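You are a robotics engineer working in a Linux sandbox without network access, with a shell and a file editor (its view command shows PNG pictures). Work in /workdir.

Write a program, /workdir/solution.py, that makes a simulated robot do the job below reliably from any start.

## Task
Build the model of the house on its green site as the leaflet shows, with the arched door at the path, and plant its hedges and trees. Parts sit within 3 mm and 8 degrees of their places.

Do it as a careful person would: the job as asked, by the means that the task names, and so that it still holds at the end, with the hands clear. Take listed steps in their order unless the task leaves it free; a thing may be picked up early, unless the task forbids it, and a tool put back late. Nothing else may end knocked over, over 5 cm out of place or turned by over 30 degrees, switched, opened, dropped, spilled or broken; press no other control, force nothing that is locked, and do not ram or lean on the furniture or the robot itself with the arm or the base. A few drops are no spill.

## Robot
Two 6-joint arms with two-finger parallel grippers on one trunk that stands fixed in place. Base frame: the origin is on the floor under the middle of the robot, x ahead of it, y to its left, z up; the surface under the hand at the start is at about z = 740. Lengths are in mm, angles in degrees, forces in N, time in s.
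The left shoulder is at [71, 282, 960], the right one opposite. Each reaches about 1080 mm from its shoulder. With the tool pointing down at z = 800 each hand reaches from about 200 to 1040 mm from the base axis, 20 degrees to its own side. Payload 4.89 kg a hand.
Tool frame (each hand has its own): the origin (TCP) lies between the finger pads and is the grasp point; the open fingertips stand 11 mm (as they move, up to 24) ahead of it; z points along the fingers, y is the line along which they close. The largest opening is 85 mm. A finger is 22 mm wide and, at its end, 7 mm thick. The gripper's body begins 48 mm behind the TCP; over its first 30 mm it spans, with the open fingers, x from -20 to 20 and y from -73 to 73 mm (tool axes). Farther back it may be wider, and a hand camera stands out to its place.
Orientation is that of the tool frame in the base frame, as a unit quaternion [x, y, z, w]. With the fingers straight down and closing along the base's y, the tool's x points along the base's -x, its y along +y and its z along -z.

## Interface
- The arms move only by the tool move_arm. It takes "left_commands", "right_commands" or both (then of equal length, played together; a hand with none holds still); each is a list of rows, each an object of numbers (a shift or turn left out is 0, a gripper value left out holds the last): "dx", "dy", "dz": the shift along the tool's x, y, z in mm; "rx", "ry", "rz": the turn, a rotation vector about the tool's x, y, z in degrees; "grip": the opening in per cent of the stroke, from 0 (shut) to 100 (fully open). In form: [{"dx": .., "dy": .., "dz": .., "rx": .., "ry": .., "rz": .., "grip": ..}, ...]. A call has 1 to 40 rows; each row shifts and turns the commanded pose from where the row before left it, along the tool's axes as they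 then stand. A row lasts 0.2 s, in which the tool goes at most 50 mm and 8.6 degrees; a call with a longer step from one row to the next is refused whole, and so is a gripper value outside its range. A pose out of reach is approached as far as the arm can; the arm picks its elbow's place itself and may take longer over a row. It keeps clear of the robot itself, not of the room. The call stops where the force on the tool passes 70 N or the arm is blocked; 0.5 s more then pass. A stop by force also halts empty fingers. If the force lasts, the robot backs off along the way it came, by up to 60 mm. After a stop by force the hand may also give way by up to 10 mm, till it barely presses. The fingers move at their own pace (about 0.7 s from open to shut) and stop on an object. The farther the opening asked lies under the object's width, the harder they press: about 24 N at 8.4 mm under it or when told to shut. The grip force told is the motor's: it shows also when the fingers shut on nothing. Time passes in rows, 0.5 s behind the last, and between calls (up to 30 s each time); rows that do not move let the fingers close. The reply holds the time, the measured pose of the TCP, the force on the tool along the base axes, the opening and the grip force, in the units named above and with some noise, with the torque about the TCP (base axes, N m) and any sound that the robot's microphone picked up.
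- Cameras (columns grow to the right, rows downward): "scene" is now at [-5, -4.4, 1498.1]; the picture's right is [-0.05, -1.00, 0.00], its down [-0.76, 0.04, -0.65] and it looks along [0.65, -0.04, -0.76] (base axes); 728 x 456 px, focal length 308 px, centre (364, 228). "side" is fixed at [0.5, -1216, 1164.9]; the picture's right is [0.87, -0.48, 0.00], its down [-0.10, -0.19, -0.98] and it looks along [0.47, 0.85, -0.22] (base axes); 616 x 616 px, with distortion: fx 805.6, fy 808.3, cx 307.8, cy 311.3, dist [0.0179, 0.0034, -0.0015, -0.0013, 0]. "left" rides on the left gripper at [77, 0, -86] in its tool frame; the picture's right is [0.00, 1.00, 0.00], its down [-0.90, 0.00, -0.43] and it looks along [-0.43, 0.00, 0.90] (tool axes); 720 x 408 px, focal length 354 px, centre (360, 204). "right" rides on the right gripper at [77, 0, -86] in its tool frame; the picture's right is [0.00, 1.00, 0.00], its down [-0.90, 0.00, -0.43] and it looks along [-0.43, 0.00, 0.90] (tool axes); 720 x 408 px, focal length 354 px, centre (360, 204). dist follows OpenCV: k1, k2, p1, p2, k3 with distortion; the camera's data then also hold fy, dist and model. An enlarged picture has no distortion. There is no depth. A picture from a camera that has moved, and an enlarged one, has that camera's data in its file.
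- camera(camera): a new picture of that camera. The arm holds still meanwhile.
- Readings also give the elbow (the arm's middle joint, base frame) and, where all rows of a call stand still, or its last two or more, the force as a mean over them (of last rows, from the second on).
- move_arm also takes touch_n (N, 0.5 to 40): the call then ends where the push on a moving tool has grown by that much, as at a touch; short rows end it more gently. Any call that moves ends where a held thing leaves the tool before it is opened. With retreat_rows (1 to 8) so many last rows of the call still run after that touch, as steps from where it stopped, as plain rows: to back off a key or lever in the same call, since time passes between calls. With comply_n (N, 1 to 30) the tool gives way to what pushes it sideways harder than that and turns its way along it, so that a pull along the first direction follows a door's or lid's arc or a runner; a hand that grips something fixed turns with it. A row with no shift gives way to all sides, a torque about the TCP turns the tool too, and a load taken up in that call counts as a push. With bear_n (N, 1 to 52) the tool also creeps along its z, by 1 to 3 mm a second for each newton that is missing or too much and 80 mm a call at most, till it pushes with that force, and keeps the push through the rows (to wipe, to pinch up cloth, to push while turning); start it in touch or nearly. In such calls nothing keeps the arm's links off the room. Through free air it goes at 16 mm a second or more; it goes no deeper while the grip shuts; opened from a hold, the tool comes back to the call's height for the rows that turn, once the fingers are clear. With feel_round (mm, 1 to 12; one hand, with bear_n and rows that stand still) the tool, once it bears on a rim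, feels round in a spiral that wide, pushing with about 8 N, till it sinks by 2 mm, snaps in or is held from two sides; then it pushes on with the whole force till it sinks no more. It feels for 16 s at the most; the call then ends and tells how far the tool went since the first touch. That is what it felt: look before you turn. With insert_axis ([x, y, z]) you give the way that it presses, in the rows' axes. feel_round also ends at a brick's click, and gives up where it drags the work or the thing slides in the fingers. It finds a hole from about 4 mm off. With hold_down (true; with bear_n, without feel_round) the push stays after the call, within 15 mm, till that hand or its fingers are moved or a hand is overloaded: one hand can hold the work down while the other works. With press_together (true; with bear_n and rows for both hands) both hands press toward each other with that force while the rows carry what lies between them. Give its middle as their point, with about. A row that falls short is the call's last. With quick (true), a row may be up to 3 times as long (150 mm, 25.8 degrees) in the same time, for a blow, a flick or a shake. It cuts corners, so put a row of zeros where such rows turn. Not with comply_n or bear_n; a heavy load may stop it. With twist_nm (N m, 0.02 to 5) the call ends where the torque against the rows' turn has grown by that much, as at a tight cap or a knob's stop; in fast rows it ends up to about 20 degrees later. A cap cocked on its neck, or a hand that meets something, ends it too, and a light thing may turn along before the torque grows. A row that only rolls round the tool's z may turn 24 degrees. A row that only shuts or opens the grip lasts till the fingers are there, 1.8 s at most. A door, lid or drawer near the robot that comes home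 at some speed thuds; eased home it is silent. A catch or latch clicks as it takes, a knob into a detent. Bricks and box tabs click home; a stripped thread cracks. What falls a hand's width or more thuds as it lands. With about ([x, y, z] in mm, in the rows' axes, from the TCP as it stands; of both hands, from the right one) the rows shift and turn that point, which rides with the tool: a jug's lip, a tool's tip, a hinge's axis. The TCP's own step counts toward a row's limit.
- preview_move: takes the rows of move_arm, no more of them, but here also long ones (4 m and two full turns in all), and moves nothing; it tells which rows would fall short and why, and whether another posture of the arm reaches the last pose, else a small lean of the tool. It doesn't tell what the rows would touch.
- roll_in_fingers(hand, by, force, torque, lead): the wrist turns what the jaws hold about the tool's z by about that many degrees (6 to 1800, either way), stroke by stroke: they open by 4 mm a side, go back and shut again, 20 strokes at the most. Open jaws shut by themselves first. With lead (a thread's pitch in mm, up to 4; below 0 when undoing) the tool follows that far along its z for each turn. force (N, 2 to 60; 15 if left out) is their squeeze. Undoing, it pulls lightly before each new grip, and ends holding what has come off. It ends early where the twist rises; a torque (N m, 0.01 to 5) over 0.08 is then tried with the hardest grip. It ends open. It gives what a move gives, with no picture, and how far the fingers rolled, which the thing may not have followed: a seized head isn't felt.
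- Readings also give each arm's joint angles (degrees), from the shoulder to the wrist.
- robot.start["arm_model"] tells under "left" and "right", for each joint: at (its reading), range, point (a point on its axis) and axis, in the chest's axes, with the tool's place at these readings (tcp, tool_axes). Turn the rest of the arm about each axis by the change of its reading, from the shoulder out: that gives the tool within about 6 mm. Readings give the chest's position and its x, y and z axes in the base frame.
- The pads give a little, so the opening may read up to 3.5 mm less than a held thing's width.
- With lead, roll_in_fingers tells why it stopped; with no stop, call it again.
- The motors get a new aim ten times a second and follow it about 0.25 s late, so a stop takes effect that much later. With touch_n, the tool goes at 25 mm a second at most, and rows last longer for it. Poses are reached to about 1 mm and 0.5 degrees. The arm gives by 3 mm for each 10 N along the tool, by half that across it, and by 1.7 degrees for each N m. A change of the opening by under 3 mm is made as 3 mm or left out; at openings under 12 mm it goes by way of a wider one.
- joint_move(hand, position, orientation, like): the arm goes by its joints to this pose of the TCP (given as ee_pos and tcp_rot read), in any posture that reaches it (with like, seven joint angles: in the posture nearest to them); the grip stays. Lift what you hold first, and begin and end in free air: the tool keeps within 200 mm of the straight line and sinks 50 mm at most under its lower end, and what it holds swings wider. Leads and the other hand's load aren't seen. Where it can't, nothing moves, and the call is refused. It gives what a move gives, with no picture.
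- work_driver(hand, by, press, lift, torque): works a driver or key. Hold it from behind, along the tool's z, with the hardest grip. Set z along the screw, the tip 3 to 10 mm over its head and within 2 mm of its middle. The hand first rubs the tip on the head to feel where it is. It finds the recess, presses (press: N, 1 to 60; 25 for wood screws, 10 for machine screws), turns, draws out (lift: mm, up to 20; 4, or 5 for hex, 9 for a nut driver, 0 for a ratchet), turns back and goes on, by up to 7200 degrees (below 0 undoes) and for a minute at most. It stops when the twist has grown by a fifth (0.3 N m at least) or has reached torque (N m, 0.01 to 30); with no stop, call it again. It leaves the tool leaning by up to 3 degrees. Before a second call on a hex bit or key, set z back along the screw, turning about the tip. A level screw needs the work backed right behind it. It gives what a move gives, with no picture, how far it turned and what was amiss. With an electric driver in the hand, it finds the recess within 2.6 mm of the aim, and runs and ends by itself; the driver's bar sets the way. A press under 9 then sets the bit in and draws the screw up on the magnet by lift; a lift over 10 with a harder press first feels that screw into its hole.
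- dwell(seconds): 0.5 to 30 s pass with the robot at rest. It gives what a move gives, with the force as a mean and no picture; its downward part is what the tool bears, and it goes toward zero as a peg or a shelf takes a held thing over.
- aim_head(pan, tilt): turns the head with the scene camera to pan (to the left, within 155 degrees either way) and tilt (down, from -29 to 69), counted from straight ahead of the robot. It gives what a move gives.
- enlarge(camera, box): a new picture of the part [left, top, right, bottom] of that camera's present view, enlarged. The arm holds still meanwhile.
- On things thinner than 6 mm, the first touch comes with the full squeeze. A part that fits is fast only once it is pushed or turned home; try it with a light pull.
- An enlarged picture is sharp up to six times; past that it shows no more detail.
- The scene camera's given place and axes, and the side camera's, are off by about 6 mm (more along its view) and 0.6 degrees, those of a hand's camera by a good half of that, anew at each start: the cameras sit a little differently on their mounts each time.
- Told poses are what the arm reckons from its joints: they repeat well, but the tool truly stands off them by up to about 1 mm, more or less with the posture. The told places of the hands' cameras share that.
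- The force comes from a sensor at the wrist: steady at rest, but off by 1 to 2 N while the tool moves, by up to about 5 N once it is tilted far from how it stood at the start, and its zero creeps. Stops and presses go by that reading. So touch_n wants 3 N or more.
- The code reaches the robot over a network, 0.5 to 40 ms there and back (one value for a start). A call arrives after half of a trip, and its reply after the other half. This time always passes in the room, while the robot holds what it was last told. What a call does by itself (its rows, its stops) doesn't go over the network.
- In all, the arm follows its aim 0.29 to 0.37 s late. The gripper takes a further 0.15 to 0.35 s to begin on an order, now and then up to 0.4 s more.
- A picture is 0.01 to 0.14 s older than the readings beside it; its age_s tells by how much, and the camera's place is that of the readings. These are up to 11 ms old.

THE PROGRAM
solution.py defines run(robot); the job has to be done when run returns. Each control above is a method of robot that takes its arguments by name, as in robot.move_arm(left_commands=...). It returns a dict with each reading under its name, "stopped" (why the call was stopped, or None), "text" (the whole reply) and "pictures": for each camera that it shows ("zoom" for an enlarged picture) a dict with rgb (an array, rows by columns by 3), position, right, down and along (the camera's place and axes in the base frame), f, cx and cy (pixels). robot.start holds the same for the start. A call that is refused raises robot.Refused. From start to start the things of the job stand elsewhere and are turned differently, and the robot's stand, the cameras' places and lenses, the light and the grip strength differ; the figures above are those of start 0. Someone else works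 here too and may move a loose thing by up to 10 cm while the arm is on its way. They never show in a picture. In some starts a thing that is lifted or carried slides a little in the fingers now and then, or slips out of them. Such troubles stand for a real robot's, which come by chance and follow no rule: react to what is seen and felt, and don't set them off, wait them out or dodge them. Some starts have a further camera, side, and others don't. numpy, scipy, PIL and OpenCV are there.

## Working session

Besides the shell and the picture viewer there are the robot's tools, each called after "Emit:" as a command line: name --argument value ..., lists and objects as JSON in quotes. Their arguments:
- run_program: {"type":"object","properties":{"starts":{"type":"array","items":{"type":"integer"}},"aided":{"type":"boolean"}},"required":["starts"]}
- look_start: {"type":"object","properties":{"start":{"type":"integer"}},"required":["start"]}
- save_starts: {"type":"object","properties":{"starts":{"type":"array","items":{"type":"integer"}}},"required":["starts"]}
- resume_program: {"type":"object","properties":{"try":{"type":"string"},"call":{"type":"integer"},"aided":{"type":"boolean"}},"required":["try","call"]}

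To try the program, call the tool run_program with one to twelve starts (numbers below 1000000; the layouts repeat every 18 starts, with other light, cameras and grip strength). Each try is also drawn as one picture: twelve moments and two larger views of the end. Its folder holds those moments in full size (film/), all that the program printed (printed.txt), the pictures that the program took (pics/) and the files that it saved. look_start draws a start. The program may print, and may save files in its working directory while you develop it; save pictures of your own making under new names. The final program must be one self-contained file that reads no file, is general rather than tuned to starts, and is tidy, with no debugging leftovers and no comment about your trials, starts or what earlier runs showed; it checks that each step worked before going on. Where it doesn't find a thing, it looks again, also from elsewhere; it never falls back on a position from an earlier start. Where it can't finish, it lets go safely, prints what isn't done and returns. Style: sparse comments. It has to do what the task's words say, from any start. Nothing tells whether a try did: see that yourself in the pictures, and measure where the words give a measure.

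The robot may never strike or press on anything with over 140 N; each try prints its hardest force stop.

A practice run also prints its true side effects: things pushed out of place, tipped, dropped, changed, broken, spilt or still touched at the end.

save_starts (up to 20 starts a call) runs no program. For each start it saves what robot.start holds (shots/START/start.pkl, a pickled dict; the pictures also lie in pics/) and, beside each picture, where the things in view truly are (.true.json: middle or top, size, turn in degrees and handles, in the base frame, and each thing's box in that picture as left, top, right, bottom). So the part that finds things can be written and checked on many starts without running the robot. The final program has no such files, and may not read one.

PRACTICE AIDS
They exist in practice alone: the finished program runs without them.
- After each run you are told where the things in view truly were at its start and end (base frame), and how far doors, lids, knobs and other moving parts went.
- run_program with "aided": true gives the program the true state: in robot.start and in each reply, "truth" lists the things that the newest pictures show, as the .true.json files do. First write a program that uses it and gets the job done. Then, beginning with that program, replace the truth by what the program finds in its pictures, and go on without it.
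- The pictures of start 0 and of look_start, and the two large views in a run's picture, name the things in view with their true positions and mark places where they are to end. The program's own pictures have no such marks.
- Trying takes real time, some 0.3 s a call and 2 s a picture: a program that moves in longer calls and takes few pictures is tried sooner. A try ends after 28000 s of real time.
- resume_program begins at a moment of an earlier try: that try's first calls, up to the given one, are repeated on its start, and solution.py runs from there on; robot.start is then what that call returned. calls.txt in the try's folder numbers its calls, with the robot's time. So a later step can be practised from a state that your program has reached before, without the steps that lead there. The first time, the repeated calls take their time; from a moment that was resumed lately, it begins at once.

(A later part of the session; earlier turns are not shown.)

```bash
cd /workdir && cat src/b_models.py src/b_parts.py
```

```text
# ---------------------------------------------------------------- the gripper

DOWN = turn(Y, 180)
CAMERA = shift(77, 0, -86) @ turn(Y, -25.5) @ turn(Z, 90)


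def tip(opening):
    """How far the fingertips stand ahead of the TCP."""
    return np.sqrt(57.5 ** 2 - (opening / 2 - 5.7) ** 2) - 33


@lru_cache(None)
def gripper(opening, grow=0.0):
    shape, half, end = Shape(), opening / 2, tip(opening)
    for side in (-1, 1):
        def block(x, y, z):
            return corners((-x - grow, x + grow), np.multiply(y, side), z)
        pad = (half - grow / 2, half + 7 + grow)
        shape.solid(np.r_[block(11, pad, (end - 37.5, end - 2.5)), block(8.5, pad, (end + grow,))])
        shape.solid(block(7, (half + 6, half + 12.5 + grow), (end - 40, end - 6.5 + grow)))
        shape.solid(np.r_[block(13, (half + 1, half + 14), (end - 38,)), block(14, (half + 31 + grow,), (end - 44,)),
                          block(17, (62 + opening / 7,), (-60, -70 - opening / 4)), block(20, (6, 40), (-80,))])
    shape.solid(np.r_[corners((-20, 20), (-20, 20), (-48,)), corners((-20, 20), (-41, 41), (-78, -101))])
    ring = np.array([[np.cos(t), np.sin(t), 0] for t in np.arange(8) * np.pi / 4])
    shape.solid(np.r_[ring * 40 - Z * 100, ring * 42 - Z * 142, ring * 50 - Z * 200])
    shape.solid(corners((-54, -29), (-17, 17), (-121, -82)))
    return shape.solid(np.r_[corners((64, 92), span(0, 28 + 2 * grow), (-82,)), corners((38, 100 + grow), span(0, 28 + 2 * grow), (-103, -123))])


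# ---------------------------------------------------------------- the kit

BOARD, TABLE = -22, -34
STANDS = [(x, 242, 140) for x in (63, 20, -23, -66)] + [(x, 384, 95) for x in (63, 20, -23, -66)] + [(-109, 384, 60)]
COLUMN_HOLES = [(-184.5, 406), (-184.5, 354)]
RACK_HOLES = [(x, -415.6) for x in (5.4, -74.6, -154.6)]


def grooved(shape, z):
    return shape.rect(span(0, 108.5), span(0, 140.5), z).rect(span(0, 95.5), span(0, 127.5), z)


def site_shape():
    """The site's own frame lies on its top, in the middle of the house, with x away from the path."""
    shape = grooved(Shape('lawn').box((-145, 75), (-160, 140), (BOARD, 0)), 0)
    shape.rect(span(0, 56.5), span(38, 22.5), 0).rect(span(0, 60.5), span(-18, 6.5), 0)
    floor = [(-145, -44.2), (-96.2, -44.2), (-96.2, -78.2), (62.3, -78.2), (62.3, 78.2), (-96.2, 78.2), (-96.2, -1.9), (-145, -1.9)]
    shape.outline([(x, y, 0) for x, y in floor], Z, closed=False)
    for y in (75, -100):
        shape.rect(span(-127, 16.5), span(y, 70.5), 0)
    for x, y in ((-84, 60), (-84, -60), (35, 112), (40, -122), (-45, -122)):
        shape.ring(x, y, 0, 3.6)
    shape.patch((-105, 70), (-155, -85), (0, 0), Z, 'lawn').patch((-105, 70), (85, 135), (0, 0), Z, 'lawn')
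    return shape.patch((-92, -60), (-50, 50), (0, 0), Z, 'white').patch((-42, 42), (-8, 20), (0, 0), Z, 'white')


def tray_shape():
    """The board that the site lies on, with the stands for the parts."""
    shape = Shape().box((-240, 90), (-460, 440), (TABLE, BOARD))
    for x, y, length in STANDS:
        shape.box(span(x, 17.5), span(y, length + 8), (BOARD, -11.3))
    return shape.box((-195.5, -173.5), (340, 420), (BOARD, -7.2)).box((-170, 20.5), (-427.7, -403.5), (BOARD, -7.2))


def easel_shape():
    """The leaflet on its stand, with the origin under its lower edge."""
    sheet = np.array([(0, 211, 2), (0, -211, 2), (150, -211, 262), (150, 211, 262)], float)
    normal = unit((-260, 0, 150))
    shape = Shape('white').solid(np.r_[sheet, corners((200,), (-211, 211), (0,))]).outline(sheet, normal)
    return shape.dots([(150 * s, y, 2 + 260 * s) for s in (0.2, 0.5, 0.8) for y in (-204, -120, 120, 204)], normal, 'white')


def wall_shape(length, height, colour, panes=(), arches=()):
    shape = Shape(colour).box(span(0, length), (-3, 3), (0, height))
    u, z = corners(np.linspace(3 - length / 2, length / 2 - 3, length // 9), (0,), np.linspace(3, height - 3, 8)).T[::2]
    plain = np.ones(len(u), bool)
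    for (u0, u1, z0, z1), side in itertools.product(list(panes) + list(arches), (-1, 1)):
        y, r = 3 * side, (u1 - u0) / 2
        if (u0, u1, z0, z1) in arches:
            top = [(u0 + r + r * np.cos(t), y, z1 - r + r * np.sin(t)) for t in np.linspace(0, np.pi, 7)]
        else:
            top = [(u1, y, z1), (u0, y, z1)]
        shape.outline([(u0, y, z0), (u1, y, z0)] + top, Y * side)
        shape.dots(corners((u0 + r / 2, u1 - r / 2), (2 * side,), (0.6 * z0 + 0.4 * z1,)), Y * side, 'dark')
        plain &= (np.abs(u - u0 - r) > r + 1.5) | (z < z0 - 1.5) | (z > z1 + 1.5)
    for side in (-1, 1):
        shape.dots(np.c_[u, 0 * u + 3 * side, z][plain][::2], Y * side, colour)
        shape.patch(span(side * length / 2, 0), (0, 0), (8, height), X * side, colour)
    return shape.patch(span(0, length), (0, 0), (height, height), Z, colour)


def glazing(*bands):
    return [span(u, 22) + band for u in (-27, 0, 27) for band in bands]


def stairs_shape():
    shape, heights = Shape('oak'), [0] + list(range(13, 56, 7))
    profile = [(-28, 0, 0)]
    for k in range(7):
        x = 8 * k - 28
        shape.solid(corners((x, 28), (-11, 11), heights[k:k + 2]))
        profile += [(x, 0, heights[k + 1]), (x + 8, 0, heights[k + 1])]
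        shape.dots((x + 4, 0, heights[k + 1]), Z, 'oak').dots((x, 0, heights[k + 1] - 3.5), -X, 'oak')
        shape.dots((28, 0, heights[k + 1] - 3.5), X, 'oak').dots((x + 4, 0, 0), -Z, 'oak')
        for side in (-1, 1):
            shape.dots(corners((x + 4,), (11 * side,), (5, heights[k + 1] - 4)), Y * side, 'oak')
    profile = np.array(profile + [(28, 0, 0)], float)
    ends = np.roll(profile, -1, 0)
    normals = np.cross(ends - profile, Y)
    for k, (a, b) in enumerate(zip(profile, ends)):
        shape.edge(a - 11 * Y, a + 11 * Y, normals[k - 1], normals[k])
        for side in (-1, 1):
            shape.edge(a + 11 * side * Y, b + 11 * side * Y, normals[k], Y * side)
    return shape


def canopy_shape():
    shape = grooved(Shape('white').box((-96, 60), (-76, 76), (6, 15.5)), 15.5).box((-29, 5), (-11, 11), (15.5, 51), 'tan')
    shape.patch((-92, -58), (-72, 72), (15.5, 15.5), Z, 'white').patch((-44, 44), (-60, 60), (15.5, 15.5), Z, 'white')
    return shape.solid(corners((-47, 47), (-63, 63), (0, 6)))


def roof_shape():
    shape = Shape('slate').box((-60, 60), (-76, 76), (6, 15), 'slate').box((-14, 14), (-18, 18), (15, 33))
    shape.rect(span(27.8, 18.7), span(45.9, 18.7), 15)
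    for y in (-8, 8):
        shape.rect((-10.8, 10.8), span(y, 13.5), 33).dots(corners((-5, 5), (y,), (33,)), Z, 'dark')
    return shape.solid(corners((-47, 47), (-63, 63), (0, 6)))


def hedge_shape():
    shape, top = Shape('leaf').box((-35, 35), (-8, 8), (0, 21), 'leaf'), corners((-32, 32), (-5, 5), (24,))[[0, 1, 3, 2]]
    for a, b in zip(top, np.roll(top, -1, 0)):
        shape.edge(a, b, Z, Z + unit(np.cross(Z, b - a)), FAINT)
    return shape.solid(np.r_[corners((-35, 35), (-8, 8), (21,)), top]).patch((-32, 32), (0, 0), (24, 24), Z, 'leaf')


def chimney_shape():
    return Shape('brick').box((-9, 9), (-9, 9), (0, 36), 'brick').lathe([(36, 4.9), (44, 4.25)], None, (False, True))


def pegged(colour, peg=None):
    return Shape(colour).lathe([(0, 2.4), (1.7, 3.5), (11, 3.5)], peg, (True, False))


def column_shape():
    shape = pegged('white').lathe([(11, 7), (15, 7)], 'white').lathe([(15, 5), (66, 5)], 'white', (False, False))
    return shape.lathe([(66, 7), (69, 7)], 'white')


def tree_shape(crown, colour):
    shape = pegged(colour, 'bark').lathe([(11, 6.5), (13.5, 6.5), (16.6, 3.5)], 'bark', (True, False))
    return shape.lathe([(16.6, 3.5), (crown[0][0], 3.5)], 'bark', (False, False)).lathe(crown, colour, (False, False))


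# ---------------------------------------------------------------- the parts

class Kind:
    """A sort of part, with its origin in the middle of its foot and z up.

    order: how many turns about z look alike (0: round); rests: the directions that can point down;
    pinches: (point, closing axis, width, cost); depth: how far it goes in; flips: the axes of half turns
    that are easily overlooked; foot: the size of a square-edged foot.
    """

    def __init__(self, name, shape, order, rests, pinches, depth, flips=(), foot=None):
        self.name, self.shape, self.order, self.depth, self.foot = name, shape, order, depth, foot
        self.rests = [unit(r) for r in rests]
        self.pinches = [(np.array(p, float), axis, width, cost) for p, axis, width, cost in pinches]
        self.alike = [turn(Z, a) for a in np.arange(0, 360, 360 / (order or 24))]
        self.twins = [shift(shape.middle) @ turn(axis, 180) @ shift(-shape.middle) for axis in flips]

    @cached_property
    def any_way(self):
        """Directions all round that can point down, without those that look alike."""
        out = []
        for polar in range(0, 76 if self.shape.radius > 90 else 181, 15):
            count = int(23.9 * np.sin(np.radians(polar)) / self.order) + 1 if self.order else 1
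            out += [apply(turn(Z, 360 * k / count / max(1, self.order)) @ turn(Y, -polar), -Z) for k in range(count)]
        return out

    def nearest(self, T, to):
        """Of the poses that look like T, the one that is turned most like another."""
        if self.order:
            return min((T @ S for S in self.alike), key=lambda A: gap(A, to)[1])
        return placed(align(to[:3, 2], T[:3, 2]) @ to, T[:3, 3])

    def miss(self, T, goal):
        """How far, in mm and degrees, the part at T is from the goal."""
        up = shift(self.shape.middle * Z)
        return gap(self.nearest(T, goal) @ up, goal @ up)


class Part(Body):
    def __init__(self, kind, T):
        super().__init__(kind.shape, T)
        self.kind = kind


def wall(name, length, height, colour, panes=(), arches=(), depth=8):
    end, aside = length / 2 - 13, min(30, length / 2 - 12)
    pinches = [((u, 0, height - 13), Y, 6, min(abs(u) / 4, 8)) for u in sorted({0, -15, 15, -end, end})]
    pinches += [((u, 0, z), Y, 6, 10) for u, z in ((-end, height / 2), (end, height / 2), (-aside, 13), (aside, 13))]
    pinches += [((u, 0, height / 2), Z, height, 10) for u in (-aside, 0, aside)]
    pinches += [((0, 0, z), X, length, 12) for z in (12, height - 12) if length < 75]
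    rests, flips = ([-Z, Y, -Y], (X, Y, Z)) if arches else ([-Z, Y], (X,))
    return Kind(name, wall_shape(length, height, colour, panes, arches), 1 if arches else 2, rests, pinches, depth, flips, (length, 6))


def tree(name, colour, crown, pinches, lying):
    return Kind(name, tree_shape(crown, colour), 0, [-Z, lying], pinches, 11)


SITE = Kind('site', site_shape(), 1, [-Z], [], 0, [Z])
EASEL = Kind('leaflet', easel_shape(), 1, [-Z], [], 0)
PARTITION = wall('partition', 60, 58, 'tan', [(-8, 8, 9, 46)])
STONE = wall('stone wall', 140, 66, 'stone', [(-46, -24, 30, 50), (24, 46, 30, 50)])
ARCHED = wall('arched wall', 140, 66, 'white', arches=[(-41, -19, 21, 56.5), (10, 38, 9, 58.5)])
TALL_GLAZED = wall('tall glazed wall', 95, 66, 'blue', glazing((12, 47), (51, 60)))
SHORT_WHITE = wall('short white wall', 95, 66, 'white', [(-15, 15, 28, 52)])
LONG_SLATTED = wall('long slatted wall', 140, 54, 'rust', depth=7.3)
LOW_GLAZED = wall('low glazed wall', 95, 54, 'blue', glazing((18, 36), (40, 48)), depth=7.3)
SHORT_SLATTED = wall('short slatted wall', 95, 54, 'rust', depth=7.3)
STAIRS = Kind('staircase', stairs_shape(), 1, [-Z, Y, -Y, X, (-7, 0, 8)],
              [((10, 0, 32), Y, 22, 0), ((8, 0, 22), Y, 22, 1), ((-10, 0, 10), Y, 22, 8), ((18, 0, 10), Y, 22, 8),
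               ((0, 0, 6), X, 56, 12), ((23, 0, 27.5), Z, 55, 12)], 6, (Z, Z - X))
COLUMN = Kind('column', column_shape(), 0, [-Z, X, Z], [((0, 0, 60), Y, 14, 0), ((0, 0, 40), Y, 10, 2), ((0, 0, 13), Y, 14, 8)], 11, [X])
CANOPY = Kind('canopy floor', canopy_shape(), 1, [-Z], [((-12, 0, 37), Y, 22, 0), ((-12, 0, 37), X, 34, 3)], 5.3, [Z])
ROOF = Kind('roof', roof_shape(), 1, [-Z], [((0, 0, 24), X, 28, 0), ((0, 0, 24), Y, 36, 0)], 5.2, [Z])
CHIMNEY = Kind('chimney', chimney_shape(), 4, [-Z, X], [((0, 0, 29), Y, 18, 0), ((0, 0, 7), Y, 18, 8)], 7.5, [X])
HEDGE = Kind('hedge', hedge_shape(), 2, [-Z, (1, 0, -3), Y, Z],
             [((u, 0, 14), Y, 16, abs(u) / 3) for u in (0, -12, 12, -22, 22)] + [((0, 0, 14), X, 70, 10)]
             + [((u, 0, 12), Z, 24, 8) for u in (-22, 22)], 6, [X], (70, 16))
ROUND_TREE = tree('round tree', 'crown', [(31, 5), (41.5, 16.9), (52, 19.5), (62, 18.5), (70.5, 12.1), (74, 2)],
                  [((0, 0, 53), Y, 39, 0)], (0.945, 0, -0.33))
BALL = Shape().lathe([(20.5 * np.sin(t), 20.5 * np.cos(t)) for t in np.linspace(-1.4, 1.4, 6)])
CYPRESS = tree('cypress', 'leaf', [(17.5, 2.5), (31, 10.85), (51, 10.9), (75, 6.9), (92, 1)], [((0, 0, 46), Y, 22, 0)], X)

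# The leaflet's order: the kind, what it stands on, and its place there (x, y, height of the rim, turn).
LEAFLET = [
    (PARTITION, None, (0, -18, 0, 0)), (STAIRS, None, (0, 38, 0, 0)),
    (STONE, None, (51, 0, 0, 90)), (ARCHED, None, (-51, 0, 0, -90)),
    (TALL_GLAZED, None, (0, -67, 0, 0)), (SHORT_WHITE, None, (0, 67, 0, 0)),
    (COLUMN, None, (-84, -60, 0, 0)), (COLUMN, None, (-84, 60, 0, 0)),
    (CANOPY, None, (0, 0, 58, 0)),
    (LONG_SLATTED, CANOPY, (51, 0, 15.5, 90)), (LONG_SLATTED, CANOPY, (-51, 0, 15.5, 90)),
    (LOW_GLAZED, CANOPY, (0, -67, 15.5, 0)), (SHORT_SLATTED, CANOPY, (0, 67, 15.5, 0)),
    (ROOF, CANOPY, (0, 0, 62.2, 0)), (CHIMNEY, ROOF, (27.8, 45.9, 15, 0)),
    (CYPRESS, None, (-45, -122, 0, 0)), (ROUND_TREE, None, (35, 112, 0, 0)), (ROUND_TREE, None, (40, -122, 0, 0)),
    (HEDGE, None, (-127, 75, 0, 90)), (HEDGE, None, (-127, -100, 0, 90)),
]
```

```bash
cd /workdir && cat src/c_find.py
```

```text
# ---------------------------------------------------------------- finding things

def stiff(body, frame, deviations):
    """The stiffness for a fit in which the body strays by so much along and about a frame's axes."""
    A = adjoint(inv(frame) @ body.world) / np.array(deviations, float)[:, None]
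    return A.T @ A


def loose(body, deviations):
    """The stiffness for a fit in which the body's middle strays by so much along and about the base axes."""
    return stiff(body, shift(body.middle), deviations)


def facing(normals):
    return np.round(np.arctan2(normals[:, 1], normals[:, 0]) * 8 / np.pi).astype(int) % 8


def scan(view, body, spots, others=()):
    """How well the body matches the picture with its middle moved to each of the pixel spots."""
    _, uv, normals, _ = view.outline(body, others, 3.0, 0)
    dots, paints = view.skin(body, others)
    if len(uv) < 6:
        return np.zeros(len(spots))
    moves = np.round(spots - view.project(body.middle)).astype(np.int32)

    def mean(maps, points, layers):
        some = slice(None, None, len(points) // 70 + 1)
        u, v = (points[some, k].astype(np.int32) + moves[:, k, None] for k in (0, 1))
        seen = (u >= 0) & (v >= 0) & (u < view.size[0]) & (v < view.size[1])
        return (np.take(maps, (layers[some] * view.size[1] + v) * view.size[0] + u, mode='clip') * seen).mean(1)

    score = mean(view.ridges, uv, facing(normals))
    for paint in set(paints):
        mine = dots[paints == paint]
        score += 0.6 * len(mine) / len(dots) * mean(view.likeness(paint), mine, np.zeros(len(mine), int))
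    return score


def coarse(view, body):
    return view.near(body.middle, 32 / body.shape.radius)


def moved_to(view, body, spot):
    ray = view.rays(spot)
    return shift(view.eye + ray * view.f / view.scale(body.middle) - body.middle) @ body.world


def slide(view, body, within, others=()):
    """The pose to which the body has to slide across the picture, by so many mm at most, to match it best."""
    view = coarse(view, body)
    reach = int(within * view.scale(body.middle)) + 1
    moves = np.mgrid[-reach:reach + 1, -reach:reach + 1].reshape(2, -1).T
    spots = view.project(body.middle) + moves
    score = scan(view, body, spots, others) - 0.06 * np.linalg.norm(moves, axis=1) / reach
    return moved_to(view, body, spots[score.argmax()])


class Match:
    """How well a body agrees with pictures: the shares of its edges and colours that are there, and the edge length seen."""

    def __init__(self, body, views, others=()):
        edges, colours, self.length = [np.zeros(0)], [np.zeros(0)], 0.0
        for view in views:
            view = view.near(body.middle, 1.6)
            _, uv, normals, _ = view.outline(body, others, 2.5, 0)
            edges.append(view.ridges[facing(normals), uv[:, 1].astype(int), uv[:, 0].astype(int)])
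            self.length = max(self.length, 2.5 * len(uv) / view.scale(body.middle))
            dots, paints = view.skin(body, others)
            for paint in set(paints):
                colours.append(view.sample(view.likeness(paint), dots[paints == paint]))
        edges, colours = np.concatenate(edges), np.concatenate(colours)
        self.edges = edges.mean() if len(edges) > 8 else 0.0
        self.colours = colours.mean() if len(colours) > 2 else 0.5
        self.quality = 0.7 * self.edges + 0.3 * self.colours - max(0, 0.45 - self.colours)

    @property
    def evidence(self):
        return (self.quality - 0.5) * self.length ** 0.5


def refine(body, views, others=(), deviations=(6, 6, 1.5, 2, 2, 8)):
    """Fits a free-standing body to the pictures, coarsely first."""
    views = [v for v in views if v.shows(body)]
    stiffness = {body: loose(body, deviations)}
    fit([(coarse(v, body), body) for v in views], stiffness, others, (3,), 3.0)
    fit([(v.near(body.middle, 2), body) for v in views], stiffness, others, (4, 2.5))
    return Match(body, views, others)


def resting(view, shape, R, spot, floor, bodies=()):
    """The pose, turned by R and seen at the spot, in which the shape lies on the floor level or on a broad body."""
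    rise = -apply(R, shape.hull - shape.middle)[:, 2].min()
    point = view.ground(spot, floor + rise)
    if bodies:
        points = view.ground(spot, floor + rise + np.arange(170, -15, -2.0)[:, None])
        under = hidden(points - Z * rise, point + Z * 1e5, [body for body in bodies if body.shape.radius > 90], 0)
        point = points[under.argmax()] if under.any() else point
    return placed(R, point - apply(R, shape.middle))


def search(view, kind, downs, floor, bodies, region, most=10):
    """Likely poses of a kind in a picture, with one of some directions down; region tells for points whether it may be there."""
    shape, anyhow, centre = kind.shape, downs is kind.any_way, view.ground(view.size / 2, floor)
    view = view.near(centre, (24 if anyhow else 32) / shape.radius)
    spots = np.mgrid[1:view.size[0]:2, 1:view.size[1]:2].reshape(2, -1).T
    points = view.ground(spots, floor + 25)
    size = max(3, int(shape.radius * view.scale(centre)))
    colour = view.likeness(shape.colour).copy()
    for body in bodies:
        if body.shape.colour == shape.colour:
            cv2.fillConvexPoly(colour, cv2.convexHull(view.project(apply(body.world, body.shape.hull)).astype(np.int32)), 0.1)
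    colour = cv2.blur(colour, (size, size))[spots[:, 1], spots[:, 0]]
    busy = cv2.blur(view.ridges.max(0), (2 * size, 2 * size))[spots[:, 1], spots[:, 0]]
    promise = np.where(region(points) & (colour > 0.12), colour * np.minimum(busy, 0.4), 0)
    promise[hidden(points, view.eye, view.covers)] = 0
    cell, found = np.inf if anyhow else max(0.07 * view.f, 0.6 * size), []
    for _ in range(8):
        if promise.max() < 0.03:
            break
        anchor = spots[promise.argmax()]
        near = np.abs(spots - anchor).max(1) <= cell
        some = spots[np.argsort(-promise * near)[:min(1200, np.count_nonzero(promise * near))]]
        promise[near] = 0
        for down in downs:
            upright = abs(down[2]) > 0.99
            for yaw in np.arange(0, 360 / kind.order if upright else 360, 9 if anyhow else 7.5) if kind.order or not upright else [0]:
                R = turn(Z, yaw) @ align(down, -Z)
                score = scan(view, Body(shape, resting(view, shape, R, anchor, floor)), some)
                found.append((score.max(), R, anchor, some[score.argmax()]))
    poses = []
    for _, R, anchor, spot in sorted(found, key=lambda f: -f[0])[:40 * most]:
        R = align(view.rays(anchor), view.rays(spot)) @ R if anyhow else R
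        if len(poses) < most and all(np.abs(spot - s).max() > size / 3 or kind.miss(R, Q)[1] > 25 for Q, s in poses):
            poses.append((R, spot))
    return [resting(view, shape, R, spot, floor, bodies) for R, spot in poses]


def lined_up(body, view, views):
    """The match and the pose of the body where, along its ray of one view, the other views agree best."""
    ray = view.eye - body.middle
    moves = np.arange(-60, 120, 2.5)[:, None] * unit(ray)
    smalls = [coarse(other, body) for other in views if other is not view]
    score = sum(scan(small, body, small.project(body.middle + moves)) for small in smalls)
    return score.max(), shift(moves[score.argmax()]) @ body.world


def settled(kind, poses, views, others, deviations=(6, 6, 4, 8, 8, 8), doubt=None):
    """The poses fitted to the pictures, as (match, part) pairs with the most telling first."""
    pairs = []
    for T in poses:
        part = Part(kind, T)
        match = refine(part, views, others, deviations)
        match.quality -= doubt(part, others) if doubt else 0
        pairs.append((match, part))
    return sorted(pairs, key=lambda pair: -pair[0].evidence)


def lead(first, second, views, others):
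    """By how much the pictures favour one of two poses, going by the edges in which they differ."""
    total = 0.0
    for view in views:
        view = view.near(first.middle, 3)
        marks = [view.outline(body, others, 2.5, 0, FAINT)[1:3] for body in (first, second)]
        trees = [cKDTree(np.c_[uv, 3 * (n[:, 0] ** 2 - n[:, 1] ** 2), 6 * n[:, 0] * n[:, 1]]) for uv, n in marks]
        for sign, (uv, normals), mine, theirs in zip((1, -1), marks, trees, trees[::-1]):
            own = theirs.query(mine.data)[0] > 2.5
            if theirs.n and own.any():
                total += sign * (np.exp(-view.steps(uv[own], normals[own], 2)[0] ** 2 / 2).max(1) - 0.45).sum()
    return total


def trunk_ways(T, views, others):
    """Poses of a round tree at T, turned about its crown to where the pictures show a trunk."""
    k, centre = np.arange(2500) + 0.5, apply(T, Z * 53)
    z = 1 - k / 1250
    ways = np.c_[np.cos(2.39996 * k) * np.sqrt(1 - z * z), np.sin(2.39996 * k) * np.sqrt(1 - z * z), z]
    points, score = centre - ways * np.arange(25, 52, 5)[:, None, None], 0
    for view in views:
        view = view.near(centre, 1.2)
        uv = view.project(points)
        normals = np.broadcast_to(unit(uv[-1] - uv[0]) @ [[0, 1], [-1, 0]], uv.shape).reshape(-1, 2)
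        uv, hit = uv.reshape(-1, 2), 0
        for side in (-1, 1):
            u, v = np.clip(uv + side * 3.5 * view.scale(centre) * normals, 0, view.size - 1).astype(int).T
            hit = hit + view.ridges[facing(normals), v, u] / 3
        seen = view.inside(uv) & ~hidden(points.reshape(-1, 3), view.eye, [Body(BALL, shift(centre)), *others, *view.covers])
        score += ((hit + view.sample(view.likeness('bark'), uv) / 3 - 0.4) * seen).reshape(len(points), -1).sum(0)
    poses = [shift(centre) @ align(T[:3, 2], way) @ shift(-centre) @ T for way in ways[np.argsort(-score)[:40]]]
    return distinct(ROUND_TREE.shape, poses, 12, 3)


def slat_shift(part, view, others):
    """By how many mm the slats run closer to the top edge of a wall than to its foot, and the weight of that."""
    body, view = Body(part.shape, part.T), view.near(part.middle, 5)
    fit([(view, body)], {body: (1, 1, 1, 0.5, 0.5, 0.5)}, others, (3, 2.5), 3.0)
    end, face, height = body.shape.bounds[1]
    eye, inward = apply(inv(body.T), view.eye), np.arange(-0.9, 8, 0.2)
    lengths, weight = [], abs(unit(eye - body.shape.middle)[1]) * view.scale(body.middle)
    for z in (height - inward, inward):
        points = apply(body.T, corners(np.arange(4 - end, end - 4, 0.3), (face * np.sign(eye[1]),), z)).reshape(-1, len(z), 3)
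        uv = view.project(points)
        seen = view.inside(uv).all(1) & ~hidden(points[:, 0], view.eye, [*others, *view.covers])
        light = np.log(view.sample(view.smooth, uv).sum(-1) + 12)
        stripes = (light - cv2.blur(light, (1, 13)))[seen]
        pattern = stripes[:, -15:].mean(1)
        lengths.append(0.2 * (pattern @ stripes[:, :-15]).sum() / max(pattern @ pattern, 1e-6))
        weight *= min(1, seen.sum() / 150)
    return lengths[0] - lengths[1], weight


def best_twin(match, part, views, others, doubt=None):
    """Of a fitted part and the poses that are easily taken for it, the one that the pictures bear out best."""
    kind = part.kind
    for _ in range(2):
        first = part
        poses = trunk_ways(part.T, views, others) if kind is ROUND_TREE else [part.T @ twin for twin in kind.twins]
        for rival_match, rival in settled(kind, poses, views, others, (4, 4, 4, 5, 5, 5), doubt):
            if rival_match.quality > match.quality - 0.12 and lead(rival, part, views, others) > 3 + 10 * (part.T[2, 2] - rival.T[2, 2]):
                match, part = rival_match, rival
        if part is first:
            break
    return match, part


def slipped(views, body, tool, rolls, others, most=5):
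    """The poses that match the pictures best among those that a held body can slide or swing to between the pads."""
    moves = corners(np.arange(-18, 19, 2), (0,), np.arange(-18, 19, 2)) - 10 * unit(tool[2, :3] * (1, 0, 1))
    moves, pivot = moves @ tool[:3, :3].T, tool @ shift(0, 0, 10)
    views, found = [view.near(body.middle, 1.2) for view in views], []
    usual = 20 + sum(len(view.outline(body, others, 4.0, 0)[0]) for view in views)
    for swing, roll in itertools.product(range(-36, 37, 3), rolls):
        T = pivot @ turn(Y, swing) @ turn(X, roll) @ inv(pivot) @ body.world
        seen = []
        for view in views:
            points, _, normals, _ = view.outline(Body(body.shape, T), others, 4.0, 0)
            uv = view.project(apply(T, points) + moves[:, None])
            u, v = np.clip(uv, 0, view.size - 1).astype(int).transpose(2, 0, 1)
            seen.append(np.where(view.inside(uv), view.ridges[facing(normals), v, u], 0.45))
        seen = np.hstack(seen)
        score = (seen - 0.45).sum(1) / usual - np.linalg.norm(moves, axis=1) / 500 - np.hypot(swing, roll) / 600
        found += [(score[k], shift(moves[k]) @ T) for k in np.argsort(-score)[:8]]
    return distinct(body.shape, [T for _, T in sorted(found, key=lambda pair: -pair[0])], 4.5, most)


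def distinct(shape, poses, by, most):
    """The first few of the poses that lie more than so many mm apart."""
    out = []
    for T in poses:
        if len(out) < most and all(apart(shape, T, other) > by for other in out):
            out.append(T)
    return out


def apart(shape, A, B):
    return np.linalg.norm(apply(A, shape.hull) - apply(B, shape.hull), axis=1).max()


def hits(body, views, others):
    """For each visible edge point of the body: how exactly it lies on an edge of the pictures, from 0 to 1."""
    out = [np.zeros(4)]
    for view in views:
        view = view.near(body.middle, 2.6)
        _, uv, normals, _ = view.outline(body, others, 2.5, 0)
        if len(uv):
            clear = view.ridges[facing(normals), uv[:, 1].astype(int), uv[:, 0].astype(int)]
            out.append((np.exp(-view.steps(uv, normals, 2)[0] ** 2 / 2).max(1) + clear) / 2)
    return np.concatenate(out)
```

```bash
cd /workdir && cat src/d_arms.py src/e_plan.py
```

```text
# ---------------------------------------------------------------- the arms

class Trouble(Exception):
    """A step did not go as it should."""


class Dropped(Trouble):
    def __init__(self, part):
        super().__init__('it slipped out of the fingers')
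        self.part = part


def between(A, B, s, spin=0.0):
    """The pose a share s of the way from A to B; spin adds whole turns about the tool's z."""
    lean = align(A[:3, 2], B[:3, 2])
    roll = heading(A[:3, :3].T @ lean[:3, :3].T @ B[:3, 0])
    T = untwist(twist(lean) * s) @ A @ turn(Z, (roll + spin) * s)
    return placed(T, A[:3, 3] + s * (B[:3, 3] - A[:3, 3]))


def line(A, B, step=45.0, swing=7.5, spin=0.0):
    far, turned = gap(A, B)
    if spin:
        turned = 360 - turned + 2 * angle(A[:3, 2], B[:3, 2])
    count = int(max(far / step, turned / swing)) + 1
    return [between(A, B, (k + 1) / count, spin) for k in range(count)]


@lru_cache(None)
def link(length, radius):
    return Shape().solid([apply(turn(Z, a), (radius, 0, z)) for a in range(0, 360, 45) for z in (-radius, length + radius)])


class Arm:
    def __init__(self, robot, side):
        self.robot, self.side = robot, side
        self.read(robot.start)
        self.aim = self.pose
        model = robot.start['arm_model'][side]
        chest = np.array(robot.start['chest axes'], float)
        self.live = [k for k, (low, high) in enumerate(model['range']) if high > low]
        self.limits = np.array(model['range'], float)[self.live]
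        self.limits[2, 0] += 14  # an elbow that is nearly straight leaves no room to lift
        self.points = np.array(model['point'], float)[self.live] @ chest + robot.start['chest position']
        self.axes = unit(np.array(model['axis'], float)[self.live] @ chest)
        self.zero, self.zero_pose = self.joints, self.pose
        self.outward = np.sign(self.points[0, 1])
        self.home = shift(self.points[0] + [290, 270 * self.outward, 110]) @ DOWN
        self.load = self.hold = None  # the part in the fingers, and the tool's pose on it
        self.beside = []  # the other hand where it is parked

    def read(self, reply):
        self.reply = reply
        self.pose = shift(reply[self.side + '_ee_pos'])
        self.pose[:3, :3] = Rotation.from_quat(reply[self.side + '_tcp_rot']).as_matrix()
        self.force = np.array(reply[self.side + '_force'], float)
        self.width = reply[self.side + '_gripper_width']

    @property
    def joints(self):
        return np.array(self.reply[self.side + '_joint angles'], float)[self.live]

    def forward(self, joints):
        T, points, axes = np.eye(4), [], []
        for point, axis, change in zip(self.points, self.axes, joints - self.zero):
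            points.append(apply(T, point))
            axes.append(T[:3, :3] @ axis)
            step = turn(axis, change)
            T = T @ placed(step, point - step[:3, :3] @ point)
        return T @ self.zero_pose, np.array(points), np.array(axes)

    def bodies(self, grow=0.0):
        _, points, axes = self.forward(self.joints)
        elbow = points[2] + axes[2] * (axes[2] @ (points[1] - points[2]))
        points = [points[1], elbow, *points[2:]]
        links = [Body(link(round(np.linalg.norm(b - a)), radius), placed(align(Z, b - a), a))
                 for a, b, radius in zip(points, points[1:], (65, 75, 55, 55, 55))]
        return links + [Body(gripper(round(self.width), grow), self.pose)]

    def trace(self, joints, poses, margin):
        """The joint angles at the end of a run of poses, or None where the arm cannot follow; the last joint is unbounded."""
        low, high = np.minimum(self.limits[:, 0] + margin, joints - 1), np.maximum(self.limits[:, 1] - margin, joints + 1)
        for goal in poses:
            for _ in range(12):
                T, points, axes = self.forward(joints)
                miss = np.r_[(goal[:3, 3] - T[:3, 3]) / 300, np.radians(twist(goal @ inv(T))[3:])]
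                if np.abs(miss).max() < 0.002:
                    break
                J = np.c_[np.cross(axes, T[:3, 3] - points) / 300, axes].T
                joints = joints + np.degrees(np.clip(np.linalg.solve(J.T @ J + 1e-4 * np.eye(6), J.T @ miss), -0.4, 0.4))
            else:
                return None
            if ((joints < low) | (joints > high))[:-1].any() or np.linalg.norm(np.cross(axes[3], axes[5])) < 0.3:
                return None
        return joints

    def reaches(self, T, obstacles=()):
        """Whether the tool can work at T, with the wrist clear of the obstacles."""
        joints = self.trace(self.zero, line(self.zero_pose, T, 250, 60), 14)
        if joints is None or abs((joints[-1] + 180) % 360 - 180) > self.limits[-1, 1] - 7:
            return False
        _, points, _ = self.forward(joints)
        wrist = np.vstack([np.linspace(a, b, 4) for a, b in zip(points[2:], points[3:])])
        if any(body.shape.distance(apply(inv(body.world), wrist), 70) < 70 for body in (*obstacles, *self.beside)):
            return False
        return clearance(gripper(85), T, self.beside, 40) >= 40

    def way(self, start, joints, goal, step=45.0):
        """Poses from start to goal that keep the wrist within its stops, and the joint angles at the end."""
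        roll = heading(start[:3, :3].T @ align(goal[:3, 2], start[:3, 2])[:3, :3] @ goal[:3, 0])
        for spin in (0, -360 * np.sign(roll)):
            poses = line(start, goal, step, spin=spin)
            end = self.trace(joints, poses[3::4] + poses[-1:], 6)
            if end is not None and abs(end[-1]) < self.limits[-1, 1] - 1:
                return poses, end
        raise Trouble('out of reach')

    def send(self, poses, rest=0, **options):
        """Runs through the poses, one a row; tells whether the arm got to the end."""
        rows = []
        for A, B in zip([self.aim] + poses, poses):
            rows.append(dict(zip(('dx', 'dy', 'dz', 'rx', 'ry', 'rz'), twist(inv(A) @ B).tolist())))
        rows += [{}] * rest
        for k in range(0, len(rows), 40):
            self.read(self.robot.move_arm(**{self.side + '_commands': rows[k:k + 40]}, **options))
            self.aim = (poses[:k + 40] or [self.aim])[-1]
            far, turned = gap(self.pose, self.aim)
            why = self.reply['stopped'] or ''
            short = bool(why) or far > 6 or turned > 3
            if short:
                self.aim = self.pose
            if self.load:
                self.load.T = self.pose @ inv(self.hold)
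                if self.width < 2 or 'left the tool' in why:
                    part, self.load = self.load, None
                    raise Dropped(part)
            if 'passed its limit' in why:
                raise Trouble('the hand ran into something')
            if short:
                return False
        return True

    def go(self, *goals, step=45.0):
        """Moves through free air, with a pause at each goal, and takes out the drift of the aim."""
        poses, joints, start = [], self.joints, self.aim
        for goal in goals:
            if max(gap(start, goal)) > 0.2:
                more, joints = self.way(start, joints, goal, step)
                poses, start = poses + more + [goal] * 2, goal
        if not self.send(poses):
            raise Trouble('stopped on the way')
        self.aim = between(self.aim, self.pose, 0.75)

    def feel(self, goal, force=5.0, step=4.0):
        """Moves straight toward a pose; tells whether something was touched first."""
        return not self.send(line(self.aim, goal, step, 2), touch_n=force)

    def grip(self, opening):
        self.read(self.robot.move_arm(**{self.side + '_commands': [{'grip': float(np.clip(opening / 0.85, 0, 100))}, {}]}))


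class Eye:
    """A camera, on a hand or on the head."""

    def __init__(self, robot, arm=None):
        self.robot, self.arm, self.name = robot, arm, arm.side if arm else 'scene'
        self.mount, self.play = Mount(), (0.8, 0.2) if arm else (0.3, 0.03)
        self.lens = View(robot.start['pictures'][self.name], self.mount)
        self.parked = None  # how the camera stands off its told pose while the arm is parked

    @property
    def view(self):
        """The camera's geometry as it stands now."""
        if self.arm:
            self.lens.slack.T = self.arm.pose @ CAMERA
        return self.lens

    def whole(self, covers):
        picture = self.robot.camera(camera=self.name)['pictures'][self.name]
        self.lens = View(picture, self.mount)
        return View(picture, self.mount, covers, self.play)

    def closeup(self, point, width, covers):
        view = self.view
        half = view.size / 2 * np.clip(width * view.scale(point) / view.size[0], 1 / 6, 1)
        middle = np.clip(view.project(point), half, view.size - half)
        box = np.r_[middle - half, middle + half].round(1).tolist()
        view = View(self.robot.enlarge(camera=self.name, box=box)['pictures']['zoom'], self.mount, covers, self.play)
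        if self.parked is not None and gap(self.arm.pose, self.arm.home)[0] < 10:
            view.slack.anchor = view.slack.T = view.slack.T @ self.parked
            view.play = view.play / 2
        return view


def looking_at(point, far, yaw, pitch):
    """The tool pose whose camera looks at a point, toward yaw and by pitch off the vertical."""
    T = turn(Z, yaw) @ turn(Y, 25.5 - pitch) @ DOWN
    return placed(T, point - apply(T @ CAMERA, Z * far))


# ---------------------------------------------------------------- choosing a grip

Grip = namedtuple('Grip', 'T width cost family')
Stance = namedtuple('Stance', 'cost T opening')
Plan = namedtuple('Plan', 'cost arm grip stance')

MOST_TILT = 62
STANDOFF = 60


@lru_cache(None)
def grips(kind):
    """Every tool pose, in the part's frame, that pinches it; deep grips cost least."""
    out, body = [], [Body(kind.shape)]
    choices = itertools.product(kind.pinches, (1, -1) if kind.order == 1 else (1,), range(-180, 180, 15))
    for family, ((point, axis, width, cost), flip, lean) in enumerate(choices):
        z, R = apply(turn(axis, lean), X if axis is Z else -Z), np.eye(4)
        R[:3, :3] = np.c_[np.cross(axis * flip, z), axis * flip, z]
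        for reach, shallow in ((14, 0), (10, 1), (7, 2.5), (4.5, 4.5), (1.7, 7)):
            T = placed(R, point + z * (reach - tip(width)))
            if clearance(gripper(width + 5), T, body, 2) > 1:
                out.append(Grip(T, width, cost + shallow, family))
    return out


def tilt(T):
    return angle(T[:3, 2], -Z)


def backed(T, by=STANDOFF):
    return T @ shift(0, 0, -by)


def room(T, width, opening, bodies):
    """The least gap round the hand as it comes to T open, shuts there and lifts."""
    least = clearance(gripper(width), T, bodies, 6)
    for pose in [backed(T, d) for d in (0, 20, 40, STANDOFF)] + [shift(0, 0, d) @ T for d in (20, 50) if tilt(T) > 5]:
        if least > 0.6:
            least = clearance(gripper(opening), pose, bodies, least)
    return least


def topples(shape, T, bodies):
    """Whether the shape at T lacks something to rest on to one side of its middle."""
    points = apply(T, shape.cloud)
    borne = points[hidden(points - 3 * Z, points[0] + Z * 1e5, bodies, 0)] - apply(T, shape.middle)
    return not all((borne @ apply(turn(Z, yaw), X) > 6).any() for yaw in range(0, 360, 30))


def postures(kind, T):
    """The poses that look like T; a round part is first rolled so that its y lies level."""
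    if not kind.order and abs(T[2, 2]) < 0.995:
        T = T @ turn(Z, heading(T[2, :2]))
    return [T @ S for S in kind.alike]


class Spot:
    """A pose at which a part is taken or set down, among obstacles.

    margins: how much wider than the part the fingers may open there; extra: a further cost of (arm, hold, width, tool pose).
    """

    def __init__(self, kind, T, bodies, margins, extra=None):
        self.kind, self.poses, self.bodies, self.margins, self.extra = kind, postures(kind, T), bodies, margins, extra

    def lean(self, hold):
        """The least cost of the tool's tilt."""
        least = np.degrees(np.arccos(np.clip(max(-T[2, :3] @ hold[:3, 2] for T in self.poses), -1, 1)))
        return (least / 15) ** 2 if least < MOST_TILT else np.inf

    def stance(self, arm, hold, width, budget, facing_way):
        """The cheapest tool pose to work at with a hold, and the opening to use there."""
        def effort(T):
            return (tilt(T) / 15) ** 2 + angle(T[:3, 0], facing_way) * np.linalg.norm(facing_way) / 300

        best = None
        for T in sorted((pose @ hold for pose in self.poses), key=effort):
            if effort(T) >= budget:
                break
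            if tilt(T) > MOST_TILT:
                continue
            free, opening = 0.6, None
            for margin in self.margins:
                wide = min(85, width + margin)
                least = min(room(T, width, wide, self.bodies), (wide - width) * 0.6)
                if least < free:
                    break
                free, opening = least + 0.01, wide
            cost = effort(T) + (6 - free) ** 2 / 3
            if opening and cost < budget and all(arm.reaches(P, self.bodies) for P in (T, shift(0, 0, 50) @ backed(T))):
                cost += self.extra(arm, hold, width, T) if self.extra else 0
                if cost < budget:
                    best, budget = Stance(cost - 0.3, T, opening), cost - 0.3
        return best

    def plans(self, arm, facing_way, most=14):
        """The cheapest grips that an arm can use here, no two of a family."""
        found = {}
        for grip in sorted(grips(self.kind), key=lambda grip: grip.cost + self.lean(grip.T)):
            if len(found) < most and grip.family not in found and self.lean(grip.T) < np.inf:
                if stance := self.stance(arm, grip.T, grip.width, 60, facing_way):
                    found[grip.family] = Plan(grip.cost + stance.cost + strain(arm, stance.T), arm, grip, stance)
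        return sorted(found.values(), key=lambda plan: plan.cost)


def strain(arm, T):
    return np.linalg.norm(T[:3, 3] - arm.points[0]) / 100


def direct_plan(arms, start, goal):
    """The best arm and grip to take a part from one spot to another."""
    options = []
    for grip, arm in itertools.product(grips(start.kind), arms):
        base, later = grip.cost + strain(arm, start.poses[0]), goal.lean(grip.T)
        options.append((base + start.lean(grip.T) + later, base, later, arm, grip))
    best = Plan(65, None, None, None)
    for bound, base, later, arm, grip in sorted(options, key=lambda option: option[0]):
        if bound >= best.cost:
            break
        pick = start.stance(arm, grip.T, grip.width, best.cost - base - later, 3 * arm.aim[:3, 0])
        place = pick and goal.stance(arm, grip.T, grip.width, best.cost - base - pick.cost, -X)
        if place:
            best = Plan(base + pick.cost + place.cost, arm, grip, pick)
    return best if best.arm else None


def meeting(shape, hands, points, bodies):
    """The lowest pose of a part at which two hands, given as (arm, hold, opening), can both hold it."""
    a, b = (hold[:3, 2] for _, hold, _ in hands)
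    R = align(a - b, -Y * hands[0][0].outward)
    down = apply(R, a + b + 0.01 * hands[0][1][:3, 0])
    R = turn(Y, 180 - np.degrees(np.arctan2(down[0], down[2]))) @ R
    turns = [turn(Z, yaw) @ turn(Y, lean) @ turn(X, roll) @ R for lean in (0, -30, 30, -60, 90, -90, 180) for yaw in (0, 25, -25) for roll in (0, 20, -20)]
    middle = points.mean(0)

    def reached(T, obstacles):
        return all(tilt(T @ hold) < 100 and arm.reaches(backed(T @ hold, d), obstacles) for arm, hold, _ in hands for d in (0, STANDOFF))
    turns = list(itertools.islice((Q for Q in turns if reached(placed(Q, middle), ())), 4))
    for point, Q in itertools.product(points, turns):
        T = placed(Q, point - apply(Q, shape.middle))
        tools = [(gripper(opening), backed(T @ hold, d)) for _, hold, opening in hands for d in (0, STANDOFF)]
        if all(clearance(body, pose, bodies, 18) >= 18 for body, pose in [(shape, T)] + tools) and reached(T, bodies):
            return T


def relay(giver, hold, width, offers, kind, points, bodies, spare):
    """The cheapest of the other arm's plans whose grip it can take from the giver; its stance is that of the meeting."""
    def clear(moving, opening, still, shut):
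        return all(clearance(gripper(opening), backed(moving, d), [Body(gripper(shut), still)], spare) >= spare for d in (0, 20, 40, STANDOFF))

    tries = 0
    for offer, S in itertools.product(offers, kind.alike):
        take, opening, letting = S @ offer.grip.T, min(85, offer.grip.width + 16), min(85, width + 12)
        if tries < 3 and angle(take[:3, 2], hold[:3, 2]) > 55 and clear(take, opening, hold, width) and clear(hold, letting, take, offer.grip.width):
            tries += 1
            T = meeting(kind.shape, [(giver, hold, letting), (offer.arm, take, opening)], points, bodies)
            if T is not None:
                return Plan(offer.cost, offer.arm, offer.grip._replace(T=take), Stance(0, T @ take, opening))


def corner_first(kind, end, side, deep, along, across, pitch, roll):
    """A square foot's pose over its socket, pivoting about one corner that is so deep in and so far past the rim's corner."""
    corner = np.multiply((*kind.foot, 0), (end, side, 0)) / 2
    return shift(corner + (end * along, side * across, kind.depth)) @ turn(Y, end * pitch) @ turn(X, -side * roll) @ shift(-corner - Z * deep)
```

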